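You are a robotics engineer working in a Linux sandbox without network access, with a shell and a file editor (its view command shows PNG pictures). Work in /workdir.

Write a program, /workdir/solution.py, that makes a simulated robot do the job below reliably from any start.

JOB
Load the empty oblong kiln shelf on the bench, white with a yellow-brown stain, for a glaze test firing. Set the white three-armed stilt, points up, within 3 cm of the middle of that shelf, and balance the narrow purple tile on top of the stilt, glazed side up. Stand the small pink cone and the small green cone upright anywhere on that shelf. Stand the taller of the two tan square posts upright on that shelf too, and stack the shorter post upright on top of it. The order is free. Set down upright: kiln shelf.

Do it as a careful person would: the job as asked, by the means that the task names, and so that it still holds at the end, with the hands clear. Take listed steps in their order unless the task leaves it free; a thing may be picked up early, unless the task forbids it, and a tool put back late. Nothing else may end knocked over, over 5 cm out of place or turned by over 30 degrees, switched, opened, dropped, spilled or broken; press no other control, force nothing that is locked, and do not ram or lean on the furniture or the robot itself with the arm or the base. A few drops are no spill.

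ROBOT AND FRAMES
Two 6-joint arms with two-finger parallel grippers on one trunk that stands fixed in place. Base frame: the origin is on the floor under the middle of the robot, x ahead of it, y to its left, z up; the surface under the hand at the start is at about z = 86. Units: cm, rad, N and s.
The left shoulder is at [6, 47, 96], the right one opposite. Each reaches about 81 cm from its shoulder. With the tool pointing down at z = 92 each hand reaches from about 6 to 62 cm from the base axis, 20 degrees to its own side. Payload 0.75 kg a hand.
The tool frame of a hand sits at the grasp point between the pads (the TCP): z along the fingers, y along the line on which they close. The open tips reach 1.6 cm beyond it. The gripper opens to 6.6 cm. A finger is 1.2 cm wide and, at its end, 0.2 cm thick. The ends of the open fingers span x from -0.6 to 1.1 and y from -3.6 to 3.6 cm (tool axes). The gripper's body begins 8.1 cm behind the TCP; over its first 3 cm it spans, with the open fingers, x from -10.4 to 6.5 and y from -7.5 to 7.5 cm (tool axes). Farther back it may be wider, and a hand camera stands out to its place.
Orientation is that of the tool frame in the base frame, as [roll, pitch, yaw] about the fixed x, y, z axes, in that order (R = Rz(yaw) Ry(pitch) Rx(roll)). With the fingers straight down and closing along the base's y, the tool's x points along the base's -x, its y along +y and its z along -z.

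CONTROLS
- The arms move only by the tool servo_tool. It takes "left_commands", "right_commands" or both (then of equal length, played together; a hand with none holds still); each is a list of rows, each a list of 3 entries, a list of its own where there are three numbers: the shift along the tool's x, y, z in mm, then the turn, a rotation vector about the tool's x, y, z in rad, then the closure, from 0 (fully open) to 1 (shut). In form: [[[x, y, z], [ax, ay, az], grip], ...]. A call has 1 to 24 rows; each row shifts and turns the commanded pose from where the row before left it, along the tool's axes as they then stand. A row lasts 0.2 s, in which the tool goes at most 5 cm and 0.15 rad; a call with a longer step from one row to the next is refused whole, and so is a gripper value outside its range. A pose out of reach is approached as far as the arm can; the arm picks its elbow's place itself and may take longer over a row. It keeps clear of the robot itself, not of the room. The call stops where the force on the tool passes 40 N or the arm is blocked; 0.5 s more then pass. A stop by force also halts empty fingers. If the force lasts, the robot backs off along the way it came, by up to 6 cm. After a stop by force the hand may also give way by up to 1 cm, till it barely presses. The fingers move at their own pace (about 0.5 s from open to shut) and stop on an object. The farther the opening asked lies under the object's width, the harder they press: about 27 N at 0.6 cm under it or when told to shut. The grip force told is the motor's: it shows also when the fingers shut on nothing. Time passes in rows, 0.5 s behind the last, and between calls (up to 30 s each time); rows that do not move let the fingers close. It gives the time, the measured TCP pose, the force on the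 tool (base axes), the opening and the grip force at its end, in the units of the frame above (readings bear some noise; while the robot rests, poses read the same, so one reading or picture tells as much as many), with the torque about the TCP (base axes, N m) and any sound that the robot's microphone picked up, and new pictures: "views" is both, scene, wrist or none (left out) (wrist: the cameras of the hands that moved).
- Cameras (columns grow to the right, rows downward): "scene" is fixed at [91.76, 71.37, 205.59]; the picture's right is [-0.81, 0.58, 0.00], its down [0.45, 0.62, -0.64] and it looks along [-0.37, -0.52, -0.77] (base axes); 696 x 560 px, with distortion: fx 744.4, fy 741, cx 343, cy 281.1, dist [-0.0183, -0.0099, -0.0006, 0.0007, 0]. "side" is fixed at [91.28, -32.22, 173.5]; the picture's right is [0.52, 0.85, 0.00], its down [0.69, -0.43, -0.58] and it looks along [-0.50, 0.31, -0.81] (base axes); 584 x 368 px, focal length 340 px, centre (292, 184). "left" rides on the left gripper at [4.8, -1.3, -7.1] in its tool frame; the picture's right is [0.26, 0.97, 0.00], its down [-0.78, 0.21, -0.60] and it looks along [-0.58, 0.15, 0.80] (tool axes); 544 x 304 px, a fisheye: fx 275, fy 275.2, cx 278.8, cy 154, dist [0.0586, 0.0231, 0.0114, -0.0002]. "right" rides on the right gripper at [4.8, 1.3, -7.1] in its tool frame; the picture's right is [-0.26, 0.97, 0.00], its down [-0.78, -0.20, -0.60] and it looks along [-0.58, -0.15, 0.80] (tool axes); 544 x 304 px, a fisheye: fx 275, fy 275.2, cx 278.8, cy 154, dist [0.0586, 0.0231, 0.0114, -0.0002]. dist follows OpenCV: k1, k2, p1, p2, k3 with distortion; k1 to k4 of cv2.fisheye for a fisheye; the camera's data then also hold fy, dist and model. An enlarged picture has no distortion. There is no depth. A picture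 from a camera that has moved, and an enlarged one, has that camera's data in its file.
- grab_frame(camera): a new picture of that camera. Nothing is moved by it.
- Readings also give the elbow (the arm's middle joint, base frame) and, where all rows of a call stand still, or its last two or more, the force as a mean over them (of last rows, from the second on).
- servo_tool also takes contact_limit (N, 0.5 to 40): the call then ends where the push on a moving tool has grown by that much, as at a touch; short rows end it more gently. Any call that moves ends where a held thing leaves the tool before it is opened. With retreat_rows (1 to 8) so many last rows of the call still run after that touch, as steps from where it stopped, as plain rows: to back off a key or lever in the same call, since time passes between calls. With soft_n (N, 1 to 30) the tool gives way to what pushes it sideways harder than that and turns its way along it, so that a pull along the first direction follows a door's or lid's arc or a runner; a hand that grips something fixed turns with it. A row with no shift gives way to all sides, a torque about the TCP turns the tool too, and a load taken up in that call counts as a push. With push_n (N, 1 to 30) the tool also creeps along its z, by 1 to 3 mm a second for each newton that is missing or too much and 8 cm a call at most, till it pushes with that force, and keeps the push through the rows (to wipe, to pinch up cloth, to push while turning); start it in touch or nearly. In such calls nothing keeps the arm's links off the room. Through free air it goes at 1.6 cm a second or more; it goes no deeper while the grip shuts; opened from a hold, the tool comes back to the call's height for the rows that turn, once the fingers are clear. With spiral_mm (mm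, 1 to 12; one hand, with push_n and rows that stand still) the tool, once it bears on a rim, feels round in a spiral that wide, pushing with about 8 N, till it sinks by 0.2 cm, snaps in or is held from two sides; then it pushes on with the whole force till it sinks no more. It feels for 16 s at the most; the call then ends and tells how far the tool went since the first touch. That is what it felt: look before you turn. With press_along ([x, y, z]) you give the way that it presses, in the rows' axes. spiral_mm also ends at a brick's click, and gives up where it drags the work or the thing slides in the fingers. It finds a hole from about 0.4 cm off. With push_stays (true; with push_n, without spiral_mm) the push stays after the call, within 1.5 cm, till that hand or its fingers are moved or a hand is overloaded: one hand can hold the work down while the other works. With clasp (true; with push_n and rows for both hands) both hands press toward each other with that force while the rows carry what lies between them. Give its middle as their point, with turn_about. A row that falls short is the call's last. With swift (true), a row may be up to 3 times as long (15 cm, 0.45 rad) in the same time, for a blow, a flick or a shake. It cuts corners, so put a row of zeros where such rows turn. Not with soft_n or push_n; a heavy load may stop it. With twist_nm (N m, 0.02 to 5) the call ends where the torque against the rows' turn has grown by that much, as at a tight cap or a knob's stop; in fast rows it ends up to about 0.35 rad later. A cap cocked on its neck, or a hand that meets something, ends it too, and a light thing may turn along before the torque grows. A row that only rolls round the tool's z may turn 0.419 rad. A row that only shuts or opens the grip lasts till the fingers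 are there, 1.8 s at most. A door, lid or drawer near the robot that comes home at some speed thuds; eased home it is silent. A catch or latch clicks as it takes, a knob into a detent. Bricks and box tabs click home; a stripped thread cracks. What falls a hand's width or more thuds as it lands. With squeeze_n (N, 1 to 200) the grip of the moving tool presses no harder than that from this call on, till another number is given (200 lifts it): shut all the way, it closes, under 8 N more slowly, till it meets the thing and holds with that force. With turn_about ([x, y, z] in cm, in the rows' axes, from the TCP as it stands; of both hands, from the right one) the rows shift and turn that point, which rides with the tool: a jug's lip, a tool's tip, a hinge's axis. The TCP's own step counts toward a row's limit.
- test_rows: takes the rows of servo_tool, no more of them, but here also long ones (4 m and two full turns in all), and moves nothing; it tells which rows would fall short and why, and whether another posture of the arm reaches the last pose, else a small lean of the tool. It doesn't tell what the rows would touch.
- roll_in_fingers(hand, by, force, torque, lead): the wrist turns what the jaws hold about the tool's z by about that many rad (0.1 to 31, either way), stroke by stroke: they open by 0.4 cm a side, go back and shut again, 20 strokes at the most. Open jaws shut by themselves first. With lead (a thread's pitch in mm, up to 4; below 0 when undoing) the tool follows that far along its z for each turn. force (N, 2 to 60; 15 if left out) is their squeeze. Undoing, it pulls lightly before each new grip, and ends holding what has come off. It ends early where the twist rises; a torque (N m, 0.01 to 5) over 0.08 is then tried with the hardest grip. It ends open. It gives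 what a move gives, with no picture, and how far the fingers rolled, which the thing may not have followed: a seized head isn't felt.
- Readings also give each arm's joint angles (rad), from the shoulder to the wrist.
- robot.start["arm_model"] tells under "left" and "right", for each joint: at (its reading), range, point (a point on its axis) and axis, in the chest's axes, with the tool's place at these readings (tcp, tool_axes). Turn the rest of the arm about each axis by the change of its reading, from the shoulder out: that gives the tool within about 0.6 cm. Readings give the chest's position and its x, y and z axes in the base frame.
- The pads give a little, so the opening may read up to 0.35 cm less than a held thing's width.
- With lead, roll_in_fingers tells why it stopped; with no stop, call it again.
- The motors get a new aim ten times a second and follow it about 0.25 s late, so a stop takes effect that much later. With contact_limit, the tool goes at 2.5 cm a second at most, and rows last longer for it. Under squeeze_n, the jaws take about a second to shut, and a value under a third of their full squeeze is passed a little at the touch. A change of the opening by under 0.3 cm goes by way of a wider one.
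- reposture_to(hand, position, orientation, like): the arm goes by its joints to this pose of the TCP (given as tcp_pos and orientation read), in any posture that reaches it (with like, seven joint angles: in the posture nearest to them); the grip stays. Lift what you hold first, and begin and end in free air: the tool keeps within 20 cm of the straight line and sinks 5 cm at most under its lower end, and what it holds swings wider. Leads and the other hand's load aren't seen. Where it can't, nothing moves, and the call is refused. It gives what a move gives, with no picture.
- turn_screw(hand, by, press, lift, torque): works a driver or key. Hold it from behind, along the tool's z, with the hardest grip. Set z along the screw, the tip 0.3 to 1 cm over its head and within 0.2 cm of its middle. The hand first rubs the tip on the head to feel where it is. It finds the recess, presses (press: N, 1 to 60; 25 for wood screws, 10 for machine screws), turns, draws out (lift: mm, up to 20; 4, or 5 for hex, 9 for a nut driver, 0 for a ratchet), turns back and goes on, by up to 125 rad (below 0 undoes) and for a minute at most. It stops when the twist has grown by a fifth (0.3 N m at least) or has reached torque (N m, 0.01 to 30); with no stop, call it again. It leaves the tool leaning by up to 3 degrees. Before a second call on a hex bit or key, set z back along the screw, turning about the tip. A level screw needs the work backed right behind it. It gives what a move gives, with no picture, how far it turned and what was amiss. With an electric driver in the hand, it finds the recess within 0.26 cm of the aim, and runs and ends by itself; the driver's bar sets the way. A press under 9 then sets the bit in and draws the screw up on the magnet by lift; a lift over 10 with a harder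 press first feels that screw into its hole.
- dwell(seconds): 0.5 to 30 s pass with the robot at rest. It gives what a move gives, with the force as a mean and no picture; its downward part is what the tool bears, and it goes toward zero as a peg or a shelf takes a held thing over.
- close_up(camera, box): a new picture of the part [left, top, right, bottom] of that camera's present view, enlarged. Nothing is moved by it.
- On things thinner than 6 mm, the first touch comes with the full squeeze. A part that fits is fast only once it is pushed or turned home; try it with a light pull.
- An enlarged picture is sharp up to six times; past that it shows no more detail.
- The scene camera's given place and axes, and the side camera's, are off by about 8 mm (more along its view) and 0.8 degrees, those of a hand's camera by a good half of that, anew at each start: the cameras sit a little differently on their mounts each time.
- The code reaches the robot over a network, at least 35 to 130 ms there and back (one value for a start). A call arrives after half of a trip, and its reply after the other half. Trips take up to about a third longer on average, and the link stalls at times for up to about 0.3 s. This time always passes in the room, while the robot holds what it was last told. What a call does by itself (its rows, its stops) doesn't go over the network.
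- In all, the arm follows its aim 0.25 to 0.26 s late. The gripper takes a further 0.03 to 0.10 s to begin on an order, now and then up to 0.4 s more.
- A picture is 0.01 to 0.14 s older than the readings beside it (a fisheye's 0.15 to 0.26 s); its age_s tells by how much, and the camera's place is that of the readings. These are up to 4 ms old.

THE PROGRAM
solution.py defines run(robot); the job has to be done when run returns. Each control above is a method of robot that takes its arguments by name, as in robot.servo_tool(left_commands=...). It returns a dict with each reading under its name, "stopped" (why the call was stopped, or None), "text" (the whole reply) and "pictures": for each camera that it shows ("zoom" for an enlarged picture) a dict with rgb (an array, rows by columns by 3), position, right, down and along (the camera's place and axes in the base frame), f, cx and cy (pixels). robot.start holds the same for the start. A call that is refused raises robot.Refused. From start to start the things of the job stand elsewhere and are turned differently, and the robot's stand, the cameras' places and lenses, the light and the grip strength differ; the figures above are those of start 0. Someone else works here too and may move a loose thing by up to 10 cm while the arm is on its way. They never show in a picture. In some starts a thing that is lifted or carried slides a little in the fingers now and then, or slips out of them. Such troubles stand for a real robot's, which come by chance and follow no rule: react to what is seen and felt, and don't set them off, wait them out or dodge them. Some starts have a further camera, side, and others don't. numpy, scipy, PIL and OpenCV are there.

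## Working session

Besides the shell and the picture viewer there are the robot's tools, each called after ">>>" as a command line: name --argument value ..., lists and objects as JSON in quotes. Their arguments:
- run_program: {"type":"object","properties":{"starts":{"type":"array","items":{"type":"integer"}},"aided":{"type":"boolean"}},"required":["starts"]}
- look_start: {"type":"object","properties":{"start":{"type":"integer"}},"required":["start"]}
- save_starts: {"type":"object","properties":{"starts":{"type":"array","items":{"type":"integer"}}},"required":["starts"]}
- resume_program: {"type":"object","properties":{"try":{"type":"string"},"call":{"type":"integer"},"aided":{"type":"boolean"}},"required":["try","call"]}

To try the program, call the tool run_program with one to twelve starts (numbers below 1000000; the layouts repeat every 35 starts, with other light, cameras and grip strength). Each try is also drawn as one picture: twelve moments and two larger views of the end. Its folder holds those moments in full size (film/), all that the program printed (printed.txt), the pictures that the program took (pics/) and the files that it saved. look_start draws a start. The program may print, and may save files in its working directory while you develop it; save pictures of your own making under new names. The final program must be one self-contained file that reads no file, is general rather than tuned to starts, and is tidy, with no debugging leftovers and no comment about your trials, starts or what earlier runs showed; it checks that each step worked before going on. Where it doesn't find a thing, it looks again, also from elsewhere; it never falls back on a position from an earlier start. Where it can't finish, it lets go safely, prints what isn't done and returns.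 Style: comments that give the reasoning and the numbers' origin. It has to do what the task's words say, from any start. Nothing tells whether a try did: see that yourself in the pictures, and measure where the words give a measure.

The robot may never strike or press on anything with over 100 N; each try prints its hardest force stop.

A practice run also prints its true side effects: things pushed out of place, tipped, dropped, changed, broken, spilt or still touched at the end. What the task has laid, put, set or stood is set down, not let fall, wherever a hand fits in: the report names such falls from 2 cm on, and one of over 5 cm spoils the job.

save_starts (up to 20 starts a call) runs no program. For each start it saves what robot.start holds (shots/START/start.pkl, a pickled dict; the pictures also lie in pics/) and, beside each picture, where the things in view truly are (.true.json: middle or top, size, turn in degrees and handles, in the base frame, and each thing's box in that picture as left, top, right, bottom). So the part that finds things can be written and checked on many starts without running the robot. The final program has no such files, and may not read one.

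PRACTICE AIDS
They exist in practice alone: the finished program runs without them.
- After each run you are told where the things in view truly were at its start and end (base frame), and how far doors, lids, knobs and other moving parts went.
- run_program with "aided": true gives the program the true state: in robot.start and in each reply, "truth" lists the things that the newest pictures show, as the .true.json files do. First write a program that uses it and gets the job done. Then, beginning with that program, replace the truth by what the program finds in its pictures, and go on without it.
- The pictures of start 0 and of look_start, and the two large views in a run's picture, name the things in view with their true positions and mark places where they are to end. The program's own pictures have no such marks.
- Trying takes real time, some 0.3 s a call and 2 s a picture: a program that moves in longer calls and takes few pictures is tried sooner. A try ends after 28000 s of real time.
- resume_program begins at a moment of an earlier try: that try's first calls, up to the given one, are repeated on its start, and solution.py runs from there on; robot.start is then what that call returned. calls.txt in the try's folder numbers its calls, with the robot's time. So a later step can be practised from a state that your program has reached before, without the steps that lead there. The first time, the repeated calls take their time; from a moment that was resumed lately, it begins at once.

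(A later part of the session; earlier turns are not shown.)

```bash
cd /workdir; cat dev/p3_shelf.py dev/p4_map.py dev/p5_find.py
```

```text
# ---------------------------------------------------------------------------
# Finding the shelf
# ---------------------------------------------------------------------------

def plane_grid(x0, x1, y0, y1, z, step):
    """Points of a level plane; rows run along y and columns along x."""
    x, y = np.meshgrid(np.arange(x0, x1, step), np.arange(y0, y1, step))
    return np.stack([x, y, np.full_like(x, z)], -1)


def tones(rgb):
    """Brightness, redness and yellowness as log ratios, which light and exposure only shift."""
    red, green, blue = np.moveaxis(np.log(rgb + 8), -1, 0)
    return np.stack([(red + green + blue) / 3, red - green, green - blue], -1)


def wood_tone(view):
    """The bench's tone in this picture: the median over the strip in front of the shelves."""
    pixels = view.project(plane_grid(26, 50, -60, 60, BENCH_Z, 0.7))
    values = tones(sample(view.rgb, pixels)[view.shows(pixels)])
    return np.median(values[values[:, 0] > np.percentile(values[:, 0], 75) - 0.7], 0)


def find_shelf(view):
    """The pose of the oblong white patch that is as large as the shelf's coat, or None."""
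    step = 0.5
    grid = plane_grid(25, 105, -75, 75, SHELF_Z, step)
    pixels = view.project(grid)
    tone = tones(sample(view.rgb, pixels)) - wood_tone(view)
    # Against the wood, the coat is brighter by about 0.37, less red by 0.13, less yellow by 0.16.
    known = view.shows(pixels) & (tone[..., 0] > -0.8)
    white = known & (tone[..., 0] > 0.08) & (tone[..., 1] < -0.05) & (tone[..., 2] < -0.06)
    votes = np.where(white, 1, np.where(known, -0.5, 0)).astype(np.float32)
    span = np.arange(-29, 29.1, step)
    offsets = np.stack(np.meshgrid(span, span), -1)
    best = (-np.inf,)
    for yaw in np.arange(0, 180, 3) * DEG:
        outside = (np.abs(offsets @ rot([0, 0, yaw])[:2, :2]) - COAT_HALF).max(-1)
        # White inside and none in a band round it, which rules out the larger cream shelf.
        stencil = np.where(outside < 0, 1, np.where(outside < 2.5, -1.5, 0)).astype(np.float32)
        score = cv2.filter2D(votes, -1, stencil, borderType=cv2.BORDER_CONSTANT)
        at = np.unravel_index(score.argmax(), score.shape)
        best = max(best, (score[at] / (stencil > 0).sum(), *grid[at][:2], yaw))
    return flat_pose(best[1], best[2], BENCH_Z, best[3]) if best[0] > 0.45 else None


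def fit_shelf(view, frame, others=(), level=False):
    """Fits the coat's border. Gives the shelf's pose and the share of the border that fits.

    With `level`, the camera's height and tilt are set too: the oblong's known size fixes them far
    better than the 0.8 cm and 0.8 degrees to which they are given.
    """
    shape, given, scale = SHAPES["shelf"], view.frame, view.pixels_per_cm(frame[:3, 3])
    spread = [5, 5, 0.2] + ([1.2, 0.02, 0.02] if level else [1e-5] * 3)

    def poses(x):
        # The camera turns about the shelf, so that levelling leaves the shelf where it is.
        pivot = pose(np.eye(3), frame[:3, 3])
        return (nudged(frame, np.array([x[0], x[1], 0, 0, 0, x[2]])),
                nudged(pivot, np.array([0, 0, x[3], x[4], x[5], 0])) @ inverse(pivot) @ given)

    x = np.zeros(6)
    for reach in (2.0, 1.0, 0.4, 0.25):
        matches = edge_matches(view, shape, poses(x)[0], max(reach * scale, 3), others, whiteness=True)
        found = strong(matches, 0.04)
        if len(found[0]) < 20:
            view.frame = given
            return frame, 0.0
        x, _ = robust_fit(lambda p: edge_misses(view, found, *poses(p)), x, spread,
                          max(0.15 * reach * scale, 0.4))
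        view.frame = poses(x)[1]
    close = np.abs(edge_misses(view, found, poses(x)[0])) < max(0.15 * scale, 1.0)
    return poses(x)[0], close.sum() / len(matches[0])


# ---------------------------------------------------------------------------
# Where a hand's camera truly is: its picture is matched with a map of the bench's scratches and
# the shelf's stains, drawn from the scene camera
# ---------------------------------------------------------------------------

MAP_STEP = 0.1      # cm a cell: about the width of a scratch


def relief(view, points, usable):
    """The fine markings at the points of a plane, evened in contrast, and where they are known."""
    pixels = view.project(points)
    known = view.shows(pixels, usable) & ((points - view.frame[:3, 3]) @ view.frame[:3, 2] > 2)
    # Scratches and stains stand out most in blue.
    level = np.log(0.3 * view.rgb[..., 1] + 0.7 * view.rgb[..., 2] + 15)
    cell = np.linalg.norm(np.gradient(pixels, axis=0), axis=-1)
    values = np.where(cell > 1.7, sample(blur(level, 1.0), pixels), sample(level, pixels))
    weight = known.astype(np.float32)

    def mean(image, sigma):
        return blur(image * weight, sigma) / (blur(weight, sigma) + 1e-4)

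    fine = mean(values, 0.8) - mean(values, 4.0)
    return fine / np.sqrt(mean(fine ** 2, 8.0) + 0.006 ** 2) * weight, known


class PlaneMap:
    """The markings of one level surface, in that surface's own frame."""

    def __init__(self, view, frame, extent, z, usable):
        self.points = plane_grid(*extent, z, MAP_STEP).astype(np.float32)
        self.marks, self.known = relief(view, apply(frame, self.points), usable)

    def matches(self, view, frame, usable, reach, half=16):
        """Patches that the view and the map share, sought within `reach` cm.

        Gives their places in the base frame, their pixels, and for each two weighted directions in
        the plane: a patch with one straight scratch tells nothing along it.
        """
        eye = apply(inverse(frame), view.frame[:3, 3])
        height = eye[2] - self.points[0, 0, 2]
        # Beyond three and a half times the camera's height the plane is seen too flat.
        limit = min(3.5 * height, 42)
        rough = self.points[::10, ::10]
        near = view.shows(view.project(apply(frame, rough)), usable) & self.known[::10, ::10]
        near &= np.linalg.norm(rough - eye, axis=-1) < limit
        if near.sum() < 8:
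            return []
        rows, columns = np.nonzero(near)
        top, left = max(10 * rows.min() - 10, 0), max(10 * columns.min() - 10, 0)
        points = self.points[top:10 * rows.max() + 10, left:10 * columns.max() + 10]
        marks, known = relief(view, apply(frame, points), usable)
        known &= np.linalg.norm(points - eye, axis=-1) < limit
        share = cv2.blur(known.astype(np.float32), (2 * half + 1,) * 2, borderType=cv2.BORDER_CONSTANT)
        margin = int(reach / MAP_STEP) + 1
        padded = np.pad(self.marks, margin)
        stride = int(np.clip(np.sqrt(known.sum() / 220), 0.6 * half, 2 * half))
        found = []
        for row in range(half, marks.shape[0] - half, stride):
            for column in range(half, marks.shape[1] - half, stride):
                if share[row, column] < 0.8:
                    continue
                patch = marks[row - half:row + half + 1, column - half:column + half + 1]
                r, c, size = top + row - half, left + column - half, 2 * (half + margin) + 1
                window = padded[r:r + size, c:c + size]
                if patch.std() < 0.5 or window.std() < 0.3:
                    continue
                score = cv2.matchTemplate(window, patch, cv2.TM_CCOEFF_NORMED)
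                _, peak, _, (x, y) = cv2.minMaxLoc(score)
                if peak < 0.45 or not (0 < x < 2 * margin and 0 < y < 2 * margin):
                    continue
                s = score[y - 1:y + 2, x - 1:x + 2]
                cross = (s[0, 2] + s[2, 0] - s[0, 0] - s[2, 2]) / 4
                bend = np.array([[2 * peak - s[1, 0] - s[1, 2], cross], [cross, 2 * peak - s[0, 1] - s[2, 1]]])
                fine = np.linalg.solve(bend + 0.01 * np.eye(2), [s[1, 2] - s[1, 0], s[2, 1] - s[0, 1]]) / 2
                sharpness, axes = np.linalg.eigh(bend)
                place = points[row, column] + np.r_[np.array([x, y]) - margin + fine.clip(-1, 1), 0] * MAP_STEP
                found.append((apply(frame, place), view.project(apply(frame, points[row, column])),
                              np.sqrt((sharpness / 0.15).clip(0.02, 1))[:, None] * axes.T @ frame[:2, :2].T))
        return found


def bare_wood(view):
    """Pixels whose surroundings have the wood's tone; other things' tops lie off its plane."""
    small = cv2.resize(view.rgb, None, fx=0.25, fy=0.25, interpolation=cv2.INTER_AREA)
    light, red, yellow = np.moveaxis(tones(cv2.medianBlur(small, 5)) - wood_tone(view), -1, 0)
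    # The wood's grain and shadows change redness and yellowness in step. The cream shelf is less red.
    tint = red - 0.6 * yellow
    wood = (light > -0.7) & (light < 0.3) & (tint + red > -0.075) & (tint > -0.06) & (tint < 0.12)
    return cv2.resize(grow(wood, -1).astype(np.uint8), tuple(view.size), interpolation=cv2.INTER_NEAREST) > 0


class Clutter:
    """All else on the bench, as one solid: it may lie wherever a patch 5 cm wide is not seen to be clear.

    One camera can't tell its height; 3.3 cm covers the other shelf with its tiles, and a sponge.
    """
    GRID = plane_grid(20, 100, -80, 80, BENCH_Z + 1, 0.5)
    middle, radius, skin = np.zeros(3), np.inf, np.zeros((1, 3))

    def __init__(self, clear):
        self.aside = 0.5 * cv2.distanceTransform(grow(grow(clear, 5), -5).astype(np.uint8), cv2.DIST_L2, 5)

    def distance(self, points):
        cells = np.round((points - self.GRID[0, 0])[..., 1::-1] / 0.5).astype(int)
        cells = cells.clip(0, np.array(self.aside.shape) - 1)
        return np.maximum(self.aside[cells[..., 0], cells[..., 1]], points[..., 2] - BENCH_Z - 3.3)


def patch_misses(view, found, camera):
    """How far, in cm on their plane, the patches' pixels point beside their places."""
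    places, pixels, weights = found
    rays = np.c_[(pixels - view.centre) / view.focal, np.ones(len(pixels))] @ camera[:3, :3].T
    hits = camera[:3, 3] + rays * (places[:, 2:] - camera[2, 3]) / np.minimum(rays[:, 2:], -0.02)
    return np.einsum("nij,nj->ni", weights, (hits - places)[:, :2])


def consensus(view, found, spread):
    """The camera step that most patches agree on, by trying the steps that random triples ask for."""
    base = patch_misses(view, found, view.frame)
    slopes = np.stack([(patch_misses(view, found, nudged(view.frame, 1e-3 * e)) - base) / 1e-3
                       for e in np.eye(6)], -1)
    picks = np.random.default_rng(0).integers(len(base), size=(600, 3))
    a, b = slopes[picks].reshape(-1, 6, 6) / 0.1, base[picks].reshape(-1, 6, 1) / 0.1
    steps = -np.linalg.solve(a.transpose(0, 2, 1) @ a + np.diag(spread ** -2.0), a.transpose(0, 2, 1) @ b)[..., 0]
    misses = np.linalg.norm(base + np.einsum("nij,kj->kni", slopes, steps), axis=-1)
    best = (np.exp(-(misses / 0.25) ** 2).sum(1) - 0.3 * ((steps / spread) ** 2).sum(1)).argmax()
    return steps[best], misses[best] < 0.35


def locate_camera(view, surfaces, shelf, others, spread):
    """Moves the view's frame to where the maps and the shelf's border put it.

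    `surfaces` lists (map, frame, usable pixels). Gives the covariance of the result, or None with
    the frame unchanged if too few patches agree.
    """
    given, spread = view.frame, np.asarray(spread, float)
    height = max(given[2, 3] - BENCH_Z, 8)
    first = min(2 * (spread[0] + 1.5 * height * spread[3]), 5.0)
    for reach in ([first] if first > 1 else []) + [1.0, 0.4]:
        found = [match for plane, frame, usable in surfaces
                 for match in plane.matches(view, frame, usable(view), reach)]
        if len(found) < 6:
            view.frame = given
            return None
        found = tuple(np.array(part) for part in zip(*found))
        if reach > 0.5:
            step, agree = consensus(view, found, spread if reach > 1 else spread / 2)
            view.frame = nudged(view.frame, step)
            found = tuple(part[agree] for part in found)
        border = strong(edge_matches(view, SHAPES["shelf"], shelf, {1.0: 10, 0.4: 4}.get(reach, 0), others,
                                     whiteness=True), 0.12) if reach <= 1 else None

        def residuals(x):
            camera = nudged(given, x)
            misses = patch_misses(view, found, camera).ravel() / 0.04
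            return misses if border is None else np.r_[misses, edge_misses(view, border, shelf, camera) / 0.8]

        x, covariance = robust_fit(residuals, difference(view.frame, given), spread, 1.0 if reach < 0.5 else 2.5)
        view.frame = nudged(given, x)
    close = np.linalg.norm(patch_misses(view, found, view.frame), axis=1) < 0.1
    if close.sum() < 8 or close.mean() < 0.5:
        view.frame = given
        return None
    return covariance


# ---------------------------------------------------------------------------
# Finding the small things: by colour first, then by their outlines
# ---------------------------------------------------------------------------

def ramp(values, low, high):
    return np.clip((values - low) / (high - low), 0, 1)


def likeness(view, name, points):
    """From 0 to 1, how well the picture has that thing's colour at the points; NaN where unseen.

    In redness and yellowness against the wood, white is (-0.12, -0.16), purple (0.05, -0.55), pink
    (0, -0.12) to (0.3, 0) in shade, green (-0.22, 0) and tan (-0.05, 0.2) to (0.2, 0.55) in shade.
    """
    pixels = view.project(points)
    flat = np.resize(pixels, (pixels.size // 2000 + 1, 1000, 2))
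    rgb = sample(view.smooth, flat).reshape(-1, 3)[:pixels.size // 2].reshape(points.shape)
    _, red, yellow = np.moveaxis(tones(rgb) - view.wood, -1, 0)
    if name == "stilt":
        like = ramp(-red - yellow, 0.05, 0.16) * ramp(-np.abs(red - yellow), -0.18, -0.1)
    elif name == "tile":
        like = ramp(-yellow, 0.2, 0.33)
    elif name == "pink cone":
        like = ramp(red - yellow, 0.04, 0.1) * ramp(yellow, -0.35, -0.25) * ramp(red, -0.1, -0.05)
    elif name == "green cone":
        like = ramp(0.7 * yellow - red, 0.06, 0.13) * ramp(-red, 0.03, 0.1)
    else:
        like = ramp(yellow - red, 0.09, 0.18) * ramp(yellow, 0.06, 0.12)
    ahead = (points - view.frame[:3, 3]) @ view.frame[:3, 2] > 2
    return np.where(view.shows(pixels) & ahead, like, np.nan)


def edge_field(view, points, radius):
    """Round the points, the strength of edges in eight directions, at 5 pixels a cm and spread by one."""
    scale, pixels = view.pixels_per_cm(points.mean(0)), view.project(points)
    zoom = min(5 / scale, 1.0)
    low = np.clip(pixels.min(0) - 1.4 * radius * scale, 0, view.size - 24).astype(int)
    high = np.clip(pixels.max(0) + 1.4 * radius * scale, low + 24, view.size).astype(int)
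    crop = view.rgb[low[1]:high[1], low[0]:high[0]]
    small = cv2.resize(crop, tuple(np.ceil((high - low) * zoom).astype(int) + 1), interpolation=cv2.INTER_AREA)
    level = np.log(blur(small, 0.6) + 25)
    mean = level.mean(-1, keepdims=True)
    down, right = np.gradient(np.concatenate([mean, 1.7 * (level - mean)], -1), axis=(0, 1))
    xx, xy, yy = (right * right).sum(-1), (right * down).sum(-1), (down * down).sum(-1)
    field = []
    for angle in np.arange(8, dtype=np.float32) * np.pi / 8:
        across = xx * np.cos(angle) ** 2 + xy * np.sin(2 * angle) + yy * np.sin(angle) ** 2
        strength = (np.sqrt(across.clip(0)) - 1.5 * np.sqrt((xx + yy - across).clip(0))).clip(0)
        field.append(cv2.dilate(strength / (strength + 0.03), np.ones((3, 3))))
    return np.array(field), low, np.array(small.shape[1::-1]) / (high - low)


def guesses(view, name, rest, places, count):
    """The likeliest poses of a thing that lies as `rest` has it at one of the places."""
    shape = SHAPES[name]
    core = apply(rest, shape.core)
    axis = np.outer(np.percentile(core[:, 2], [10, 50, 90]), UP)
    places = places[np.nan_to_num(likeness(view, name, places[:, None] + axis)).max(1) > 0.5]
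    if not len(places):
        return []
    # Seen from afar, the same edges show over a wide block of places.
    size = 0.2 * np.linalg.norm(places - view.frame[:3, 3], axis=1).min()
    blocks = np.unique(np.c_[places[:, :2] // size, places[:, 2]], axis=0, return_inverse=True)[1].ravel()
    period = 2 * np.pi / (shape.symmetry if rest[2, 2] > 0.9 else 1)
    yaws = np.linspace(0, period, int(period * max(np.linalg.norm(core[:, :2], axis=1).max(), 1.8) / 0.5), False)
    found = []
    for block in range(blocks.max() + 1):
        spots = places[blocks == block]
        middle = spots.mean(0)
        field, low, zoom = edge_field(view, spots + apply(rest, shape.middle), shape.radius)
        for yaw in yaws:
            frame = flat_pose(*middle, yaw) @ rest
            seen = np.nonzero(shape.visible(apply(inverse(frame), view.frame[:3, 3])))[0]
            seen = seen[::len(seen) // 45 + 1]
            points = apply(frame, shape.points[seen])
            along = view.project(points + 0.05 * shape.tangents[seen] @ frame[:3, :3].T) - view.project(points)
            bins = np.round(np.arctan2(along[:, 0], -along[:, 1]) * 8 / np.pi).astype(int) % 8
            pixels = view.project(points + (spots - middle)[:, None])
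            cells = ((pixels - low + 0.5) * zoom).astype(int).clip(0, np.array(field.shape[:0:-1]) - 1)
            edges = np.where(view.shows(pixels), field[bins, cells[..., 1], cells[..., 0]], 0.3).mean(1)
            colour = likeness(view, name, apply(frame, shape.core) + (spots - middle)[:, None])
            score = edges * (0.3 + np.nan_to_num(colour, nan=0.3).mean(1))
            found += [(score[i], yaw, *spots[i]) for i in np.argsort(-score)[:3]]
    best = []
    for _, yaw, *place in sorted(found, reverse=True):
        frame = flat_pose(*place, yaw) @ rest
        if all(np.linalg.norm(frame[:3, 3] - other[:3, 3]) > 1.5
               or abs(wrap(yaw - yaw_of(other @ inverse(rest)), period)) > 0.5 for other in best):
            best.append(frame)
            if len(best) == count:
                break
    return best


Fit = namedtuple("Fit", "frame quality share")      # how well it fits, and how much is in view: 0 to 1
# How far a fit may shift along and turn about each axis.
ON_A_SURFACE = [1.0, 1.0, 1e-4, 1e-5, 1e-5, 0.3]
ANYHOW = [1.0, 1.0, 0.6, 0.15, 0.15, 0.3]
# Poses that a fit can mistake for the right one: a cone turned on the spot, the tile slid along itself.
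MISTAKES = {name: [flat_pose(0, 0, 0, k * np.pi / 2) for k in (1, 2, 3)] * ("cone" in name) for name in THINGS}
MISTAKES["tile"] = [flat_pose(x, 0, 0, 0) for x in np.arange(-10.45, 10.5, 1.1)]


def fit_thing(view, name, frame, others=(), freedom=ON_A_SURFACE, axes=None, reaches=(0.6, 0.3, 0.15)):
    """Fits the thing's edges, within the freedom about those axes (by default, the base's)."""
    shape, eye = SHAPES[name], view.frame[:3, 3]
    axes = pose(np.eye(3), frame[:3, 3]) if axes is None else axes
    local = inverse(axes) @ frame
    scale = view.pixels_per_cm(apply(frame, shape.middle))

    def placed(x):
        return axes @ nudged(np.eye(4), x) @ local

    x = np.zeros(6)
    for reach in reaches:
        found = strong(edge_matches(view, shape, placed(x), max(reach * scale, 2), others), 0.035)
        if len(found[0]) < 10:
            break
        weight = np.sqrt(np.minimum(found[3] / 0.15, 1))
        x, _ = robust_fit(lambda p: weight * edge_misses(view, found, placed(p)), x, freedom,
                          max(0.2 * reach * scale, 0.5), 4)
    frame = placed(x)
    matches = edge_matches(view, shape, frame, max(0.2 * scale, 3), others)
    share = len(matches[0]) / max(shape.visible(apply(inverse(frame), eye)).sum(), 1)
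    core = apply(frame, shape.core)
    colour = likeness(view, name, core)[~hidden_by(others, eye, core)]
    if len(matches[0]) < 10 or np.isnan(colour).all():
        return Fit(frame, 0.0, 0.0)
    near = ramp(-np.abs(edge_misses(view, matches, frame)) / max(0.07 * scale, 0.8), -2, -1)
    support = (near * ramp(matches[3], 0.02, 0.08)).mean()
    # In the hand's shade the stilt's white takes on the bench's colour; so near, its outline is proof enough.
    tint = max(ramp(np.nanmean(colour), 0.1, 0.5), 0.9 * (name == "stilt" and scale > 15))
    return Fit(frame, float(support * tint), float(share))


def better(fit, rivals, by):
    """The best of the rivals if it beats the fit by that much, and not by going out of view; else the fit."""
    return max([fit] + [rival for rival in rivals if rival.quality > fit.quality + by and rival.share > 0.8 * fit.share],
               key=lambda each: each.quality)


def best_fit(view, name, frame, others):
    """Fits a thing that rests about there. Where that leaves a doubt, other explanations are tried."""
    fit = fit_thing(view, name, frame, others)
    if 0.3 < fit.quality < 0.95 and view.pixels_per_cm(frame[:3, 3]) > 10:
        fit = better(fit, [fit_thing(view, name, fit.frame @ change, others)
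                           for change in MISTAKES[name] if frame[2, 2] > 0.9], 0.03)
    # Only a camera near by can tell that a thing is propped on something.
    if 0.15 < fit.quality < 0.85 and np.linalg.norm((frame - view.frame)[:3, 3]) < 45:
        fit = better(fit, [fit_thing(view, name, fit.frame, others, ANYHOW, reaches=(0.9, 0.6, 0.3, 0.15))], 0.15)
    return fit
```

```bash
cd /workdir; cat dev/p6_chain.py dev/p7_arm.py
```

```text
# ---------------------------------------------------------------------------
# An arm's geometry. Joint order: waist, shoulder, elbow, forearm roll, wrist pitch, tool roll.
# ---------------------------------------------------------------------------

JOINTS = [0, 1, 3, 4, 5, 6]     # the readings list a seventh joint, which is fixed
TOOL_IN_LINK = np.array([[0.0, 0, 1], [0, 1, 0], [-1, 0, 0]])


def turns(axis, angles):
    """Rotation matrices about one coordinate axis for an array of angles."""
    angles = np.asarray(angles, float)
    i, j = (axis + 1) % 3, (axis + 2) % 3
    result = np.zeros(angles.shape + (3, 3))
    result[..., axis, axis] = 1
    result[..., i, i] = result[..., j, j] = np.cos(angles)
    result[..., j, i], result[..., i, j] = np.sin(angles), -np.sin(angles)
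    return result


def tool_turn(heading, lean):
    """Fingers down, tipped by `lean` toward the heading; the camera is on the side behind."""
    return turns(2, heading) @ turns(1, np.pi / 2 - np.asarray(lean)) @ TOOL_IN_LINK


def poses(turn, place):
    """Like pose, for arrays."""
    result = np.zeros(np.broadcast_shapes(turn.shape[:-2], np.shape(place)[:-1]) + (4, 4))
    result[..., :3, :3], result[..., :3, 3], result[..., 3, 3] = turn, place, 1
    return result


class Chain:
    """Closed-form kinematics of the arm as its motors see it; works on arrays of postures."""

    def __init__(self, model, chest):
        at, points = np.array(model["at"])[JOINTS], np.array(model["point"])[JOINTS]
        self.limits = np.array(model["range"])[JOINTS]
        self.mirror = np.sign(model["axis"][0][2])
        self.shoulder = points[1] + [0, 0, chest[2]]
        links = np.array([points[2] - points[1], points[4] - points[2], model["tcp"] - points[4]])
        self.lengths = np.linalg.norm(links, axis=1)
        flat = links @ turns(2, self.mirror * at[0])
        self.zero = np.arctan2(-flat[:2, 2], flat[:2, 0]) - [at[1], at[1] + at[2]]

    def forward(self, q):
        """The tool's pose, the elbow and the wrist."""
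        q = np.moveaxis(np.asarray(q, float), -1, 0)
        waist = turns(2, self.mirror * q[0])
        upper, fore = waist @ turns(1, self.zero[0] + q[1]), waist @ turns(1, self.zero[1] + q[1] + q[2])
        hand = fore @ turns(0, self.mirror * q[3]) @ turns(1, q[4]) @ turns(0, self.mirror * q[5])
        elbow = self.shoulder + self.lengths[0] * upper[..., 0]
        wrist = elbow + self.lengths[1] * fore[..., 0]
        return poses(hand @ TOOL_IN_LINK, wrist + self.lengths[2] * hand[..., 0]), elbow, wrist

    def backward(self, tool):
        """The posture with the elbow up and the wrist bent down; out of reach, the arm is straight."""
        hand = tool[..., :3, :3] @ TOOL_IN_LINK.T
        x, y, z = np.moveaxis(tool[..., :3, 3] - self.lengths[2] * hand[..., 0] - self.shoulder, -1, 0)
        a, b = self.lengths[:2]
        azimuth = np.arctan2(y, x)
        bend = np.arccos(np.clip((x * x + y * y + z * z - a * a - b * b) / (2 * a * b), -1, 1))
        upper = np.arctan2(-z, np.hypot(x, y)) - np.arctan2(b * np.sin(bend), a + b * np.cos(bend))
        m = np.swapaxes(turns(2, azimuth) @ turns(1, upper + bend), -1, -2) @ hand
        return np.stack([self.mirror * azimuth, upper - self.zero[0], bend + self.zero[0] - self.zero[1],
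                         self.mirror * np.arctan2(m[..., 1, 0], -m[..., 2, 0]),
                         np.arccos(m[..., 0, 0].clip(-1, 1)),
                         self.mirror * np.arctan2(m[..., 0, 1], m[..., 0, 2])], -1)


# ---------------------------------------------------------------------------
# The hand, in its tool frame, measured in close-ups
# ---------------------------------------------------------------------------

OPEN = 6.6
# The pads slope back by 5 degrees, so the fingers hold with the edges of their tips, which are 1 cm
# long. This is the middle between those edges.
PINCH = np.array([0.35, 0.0, 1.6])
# Slices through a finger: z, the span in x, and the span in y counted from the tip's inner edge.
FINGER = [(1.61, -0.13, 0.83, 0.01, 0.2), (-2.4, -1.55, 1.66, 0.39, 1.9), (-3.6, -2.0, 1.95, 0.5, 2.35),
          (-5.2, -2.75, 2.9, 0.62, 2.6), (-7.5, -2.1, 2.1, 0.7, 2.7)]
# The rail, the wrist and the two camera housings, each with 0.5 cm to spare.
HAND_BODY = [box(-2.7, 2.7, -8, 8, -10.8, -7.2), np.vstack([ring(4.2, -22.5), ring(4.2, -10)])] + [
    [(x, y, z) for x, z in profile for y in (-2.9, 2.9)] for profile in (
        [(2, -7.5), (5.7, -6.2), (6.9, -8), (5.5, -9.6), (2, -9.6)],
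        [(-4, -8.3), (-10.4, -8.8), (-12.1, -12), (-7.6, -14.5), (-2, -13.5)])]


def fingers(gap, slices=FINGER):
    return [[(x, side * (gap / 2 + y), z) for z, x0, x1, y0, y1 in slices for x in (x0, x1) for y in (y0, y1)]
            for side in (-1, 1)]


@functools.cache
def hand_shape(gap):
    return Shape(fingers(gap) + HAND_BODY, spacing=0.55)


def fit_mount(view, gap):
    """Where a hand's camera sits, from the outlines of the open fingers; None if they don't show.

    The view's frame is the camera's given pose in the tool frame, which may be off by over a centimetre.
    """
    shape, given = Shape(fingers(gap, FINGER[:2]), spacing=0.12), view.frame
    shape.blunt[:] = True
    # The model's cut through the fingers is no real edge.
    cut = FINGER[1][0] + 0.05
    seen = shape.visible(given[:3, 3]) & (shape.points[:, 2] > cut)
    points, outward = shape.points[seen], np.cross(shape.tangents[seen], shape.points[seen] - given[:3, 3])
    outward *= 0.12 * np.sign((outward * (shape.first + shape.second)[seen]).sum(1, keepdims=True)) / np.linalg.norm(
        outward, axis=1, keepdims=True)
    # A rough search first, for the shifts that put black just inside the outline and light just outside.
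    shifts = np.array(list(itertools.product(np.arange(-1.8, 1.81, 0.18), repeat=3)))
    level = np.log(view.smooth.max(-1) + 25)
    inside, outside = (sample(level, view.project(points + side * outward - shifts[:, None])) for side in (-1, 1))
    best = (0.85, None)
    for shift in shifts[np.argsort(-ramp(outside - inside, 0, 0.6).mean(1))[[0, 3, 8, 20]]]:
        x = np.r_[shift, np.zeros(3)]
        for reach in (7, 5, 3):
            view.frame = nudged(given, x)
            matches = edge_matches(view, shape, np.eye(4), reach)
            matches = tuple(part[matches[0][:, 2] > cut] for part in matches)
            found = strong(matches, 0.2)
            x, _ = robust_fit(lambda p: edge_misses(view, found, np.eye(4), nudged(given, p)), x,
                              [0.5] * 3 + [0.008] * 3, max(0.15 * reach, 0.5), 4)
        share = (np.abs(edge_misses(view, found, np.eye(4), nudged(given, x))) < 0.8).sum() / len(points)
        if share > best[0]:
            best = (share, nudged(given, x))
    return best[1]


# ---------------------------------------------------------------------------
# Driving an arm
# ---------------------------------------------------------------------------

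class Trouble(Exception):
    """A step did not go as planned; the job goes on from a fresh look."""


# How far the six joints' zeros and the scene camera's frame (shift, turn) may be off.
CALIBRATION_SPREAD = np.array([0.04, 0.02, 0.02, 0.06, 0.04, 0.05, 2.5, 2.5, 0.2, 0.003, 0.003, 0.015])
MOST_LEAD = 0.015       # rad a joint, which presses with 15 to 25 N


class Arm:
    """One arm: what it was last told, what its motors read, and where its tool truly is.

    Postures are motor readings. Poses are in the scene camera's frame, in which the things are known.
    """

    def __init__(self, robot, name):
        self.robot, self.name = robot, name
        self.chain = Chain(robot.start["arm_model"][name], robot.start["chest position"])
        self.read(robot.start)
        self.told, self.grip, self.load = self.reading, 0.0, 0.0
        self.given_mount = inverse(self.reading) @ View(robot.start["pictures"][name]).frame
        # Per joint: the way it last went, where it last went on, and what its aim must lead it by.
        self.way, self.anchor, self.lead = np.zeros(6), self.q.copy(), np.zeros(6)
        self.offsets, self.base, self.mount, self.sightings = np.zeros(6), np.eye(4), None, []
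        self.in_step, self.mishaps = False, []

    def read(self, reply):
        turn = Rotation.from_euler("xyz", reply[self.name + "_orientation"]).as_matrix()
        self.reading = pose(turn, reply[self.name + "_tcp_pos"])
        self.q, self.gap = self.chain.backward(self.reading), reply[self.name + "_finger_gap"]

    def tool(self, q=None):
        return self.base @ self.chain.forward((self.q if q is None else q) + self.offsets)[0]

    def posture(self, tool):
        return self.chain.backward(inverse(self.base) @ tool) - self.offsets

    def calibrate(self, tool, covariance):
        """Takes in a sighting of the tool's true pose. The readings' error is a fixed angle a joint."""
        floor = np.diag([0.06] * 3 + [0.0015] * 3) ** 2
        self.sightings.append((self.q, tool, np.linalg.inv(np.linalg.cholesky(covariance + floor))))
        postures = np.array([sighting[0] for sighting in self.sightings])

        def residuals(x):
            tools = nudged(np.eye(4), x[6:]) @ self.chain.forward(postures + x[:6])[0]
            return np.concatenate([weight @ difference(seen, model)
                                   for model, (_, seen, weight) in zip(tools, self.sightings)])

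        # Unweighted rounds first: at the outset every sighting looks like an outlier.
        x, _ = robust_fit(lambda p: residuals(p) / 5, np.zeros(12), CALIBRATION_SPREAD, 10, 1)
        x, _ = robust_fit(residuals, x, CALIBRATION_SPREAD, 1.5, 6)
        self.offsets, self.base = x[:6], nudged(np.eye(4), x[6:])
        # What is left, such as the bending under a load, holds near this posture.
        model = self.tool()
        rest = floor @ np.linalg.solve(floor + covariance, difference(tool, model))
        self.base = nudged(model, rest) @ inverse(model) @ self.base

    def strain(self, q):
        """Per joint, the aim that makes up for gravity, and how far friction holds the joint back.

        Both grow with the levers; the factors, in mrad, were fitted to the readings of many moves.
        """
        frame, elbow, wrist = self.chain.forward(np.r_[0, q[1:]])
        tool, elbow, wrist = np.array([frame[:3, 3], elbow, wrist]) - self.chain.shoulder
        upper, fore, hand = elbow[0], tool[0] - elbow[0], tool[0] - wrist[0]
        sag = [0, -0.62 * upper - 0.35 * fore - 0.38 * self.load * tool[0], -(0.17 + 0.16 * self.load) * fore,
               0.44 * self.chain.mirror * tool[1], -(0.21 + 1.2 * self.load) * hand, 0]
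        return 1e-3 * np.array([sag, [2.7, 10.0 + 0.32 * upper + 0.1 * fore, 6.4, 1.1, 3.0, 2.6]])

    def get_in_step(self):
        """Rows count from the pose last commanded, which no reading tells; this makes it a known one."""
        aim = self.q + self.strain(self.q)[0]
        target = self.chain.forward(aim)[0]
        self.read(self.robot.reposture_to(
            hand=self.name, position=target[:3, 3].tolist(), like=np.insert(aim, 2, 0).tolist(),
            orientation=Rotation.from_matrix(target[:3, :3]).as_euler("xyz").tolist()))
        self.told, self.in_step = target, True

    def send(self, rows):
        in_step, self.in_step = self.in_step, False
        for first in range(0, len(rows), 24):
            reply = self.robot.servo_tool(**{self.name + "_commands": rows[first:first + 24]})
            self.read(reply)
            if reply["stopped"] or "out of reach" in reply["text"]:
                # The robot now counts further rows from about where the tool is.
                self.told = self.reading
                raise Trouble(reply["stopped"] or f"the {self.name} arm fell short")
        self.in_step = in_step

    def rest_rows(self, count):
        return [[[0, 0, 0], [0, 0, 0], self.grip]] * count

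    def play(self, postures, rest):
        """One row a posture. Each joint is aimed beyond it by the friction of the way it goes."""
        rows, self.anchor = [], self.q.copy()
        for q in postures:
            # A step of the encoders, 1.5 mrad, is no reason to turn round.
            moved = np.abs(q - self.anchor) > 0.0016
            self.way[moved], self.anchor[moved] = np.sign(q - self.anchor)[moved], q[moved]
            sag, friction = self.strain(q)
            aim = q + sag + self.way * friction + self.lead
            # The robot straightens its elbow no farther than to 0.6 rad.
            aim[2] = max(aim[2], 0.62)
            target = self.chain.forward(aim)[0]
            step = difference(target, self.told)
            parts = int(max(np.linalg.norm(step[:3]) / 4.9, np.linalg.norm(step[3:]) / 0.147)) + 1
            for _ in range(parts):
                axes = self.told[:3, :3].T
                rows.append([(10 * axes @ step[:3] / parts).tolist(), (axes @ step[3:] / parts).tolist(), self.grip])
                self.told = nudged(self.told, step / parts)
        self.send(rows + self.rest_rows(rest))

    def follow(self, path, speed, rest=0):
        """Along closely spaced postures, easing in and out, at up to `speed` cm/s or 0.03 rad a cm."""
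        tools = self.chain.forward(path)[0]
        steps = np.array([difference(b, a) for a, b in zip(tools, tools[1:])])
        lengths = np.r_[0, np.cumsum(1e-6 + np.maximum(np.linalg.norm(steps[:, :3], axis=1),
                                                       np.linalg.norm(steps[:, 3:], axis=1) / 0.03))]
        # Easing makes the fastest row 1.5 times the mean; a long way is split over calls.
        rows = 1.5 * lengths[-1] / (0.2 * speed)
        calls = int(rows / 19) + 1
        share = np.linspace(0, 1, int(rows / calls) + 3)[1:]
        self.lead *= 0.5
        for call in range(calls):
            at = (call + share ** 2 * (3 - 2 * share)) / calls * lengths[-1]
            postures = np.array([np.interp(at, lengths, joint) for joint in path.T]).T
            self.play(postures, rest if call == calls - 1 else 1)

    def line(self, tool):
        """Postures along the straight way from where the tool is to that pose."""
        start = self.tool()
        step = difference(tool, start)
        return self.posture(np.array([nudged(start, share * step) for share in np.linspace(0, 1, 12)]))

    def miss(self, tool):
        """From where the fingertips are to where that pose has them."""
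        return apply(tool, PINCH) - apply(self.tool(), PINCH)

    def move(self, tool, speed=6.0, within=0.4, tries=3):
        """Straight to the pose, then corrected till the fingertips are within that many cm of it."""
        goal = self.posture(tool)
        if np.abs(goal - self.q).max() > 0.02:
            self.follow(self.line(tool), speed, 2)
        elif np.linalg.norm(self.miss(tool)) > within:
            self.play([goal], 2)
        for _ in range(tries):
            if np.linalg.norm(self.miss(tool)) < within:
                break
            # A joint that fell short gets more lead; one that went too far mainly has to turn round.
            # The lead is bounded, as the hand may be standing on something.
            error = goal - self.q
            self.lead = (self.lead + np.where(error * self.way > 0, 0.8, 0.4) * error).clip(-MOST_LEAD, MOST_LEAD)
            self.play([goal], 2)
        if np.linalg.norm(self.miss(tool)) > within and np.abs(self.lead).max() == MOST_LEAD:
            # It does stand on something, and eases off so that the fingers can move without dragging.
            self.lead[:] = 0
            self.play([self.posture(shifted(self.tool(), 0.12 * UP))], 2)

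    def open_to(self, gap):
        grip = float(np.clip(1 - gap / OPEN, 0, 1))
        if grip != self.grip:
            self.grip = grip
            self.send(self.rest_rows(3))

    def picture(self):
        """A wide view from the hand, without distortion, with the fingers masked."""
        # The picture is up to 0.26 s old, and the arm creeps for about a second after a move.
        self.send(self.rest_rows(1))
        view = View(self.robot.close_up(camera=self.name, box=[60, 0, 484, 304])["pictures"]["zoom"])
        self.q = self.chain.backward(view.frame @ inverse(self.given_mount))
        view.frame = self.given_mount
        if self.mount is None and self.gap > 6:
            self.mount = fit_mount(view, self.gap)
        view.frame = self.given_mount if self.mount is None else self.mount
        # The fingers are black, and the bench shows through their frames.
        outline = grow(silhouette(view, Shape(fingers(self.gap)), np.eye(4)), 4)
        view.usable = ~grow(outline & (view.smooth.max(-1) < 75), 3)
        view.frame = self.tool() @ view.frame
        return view
```

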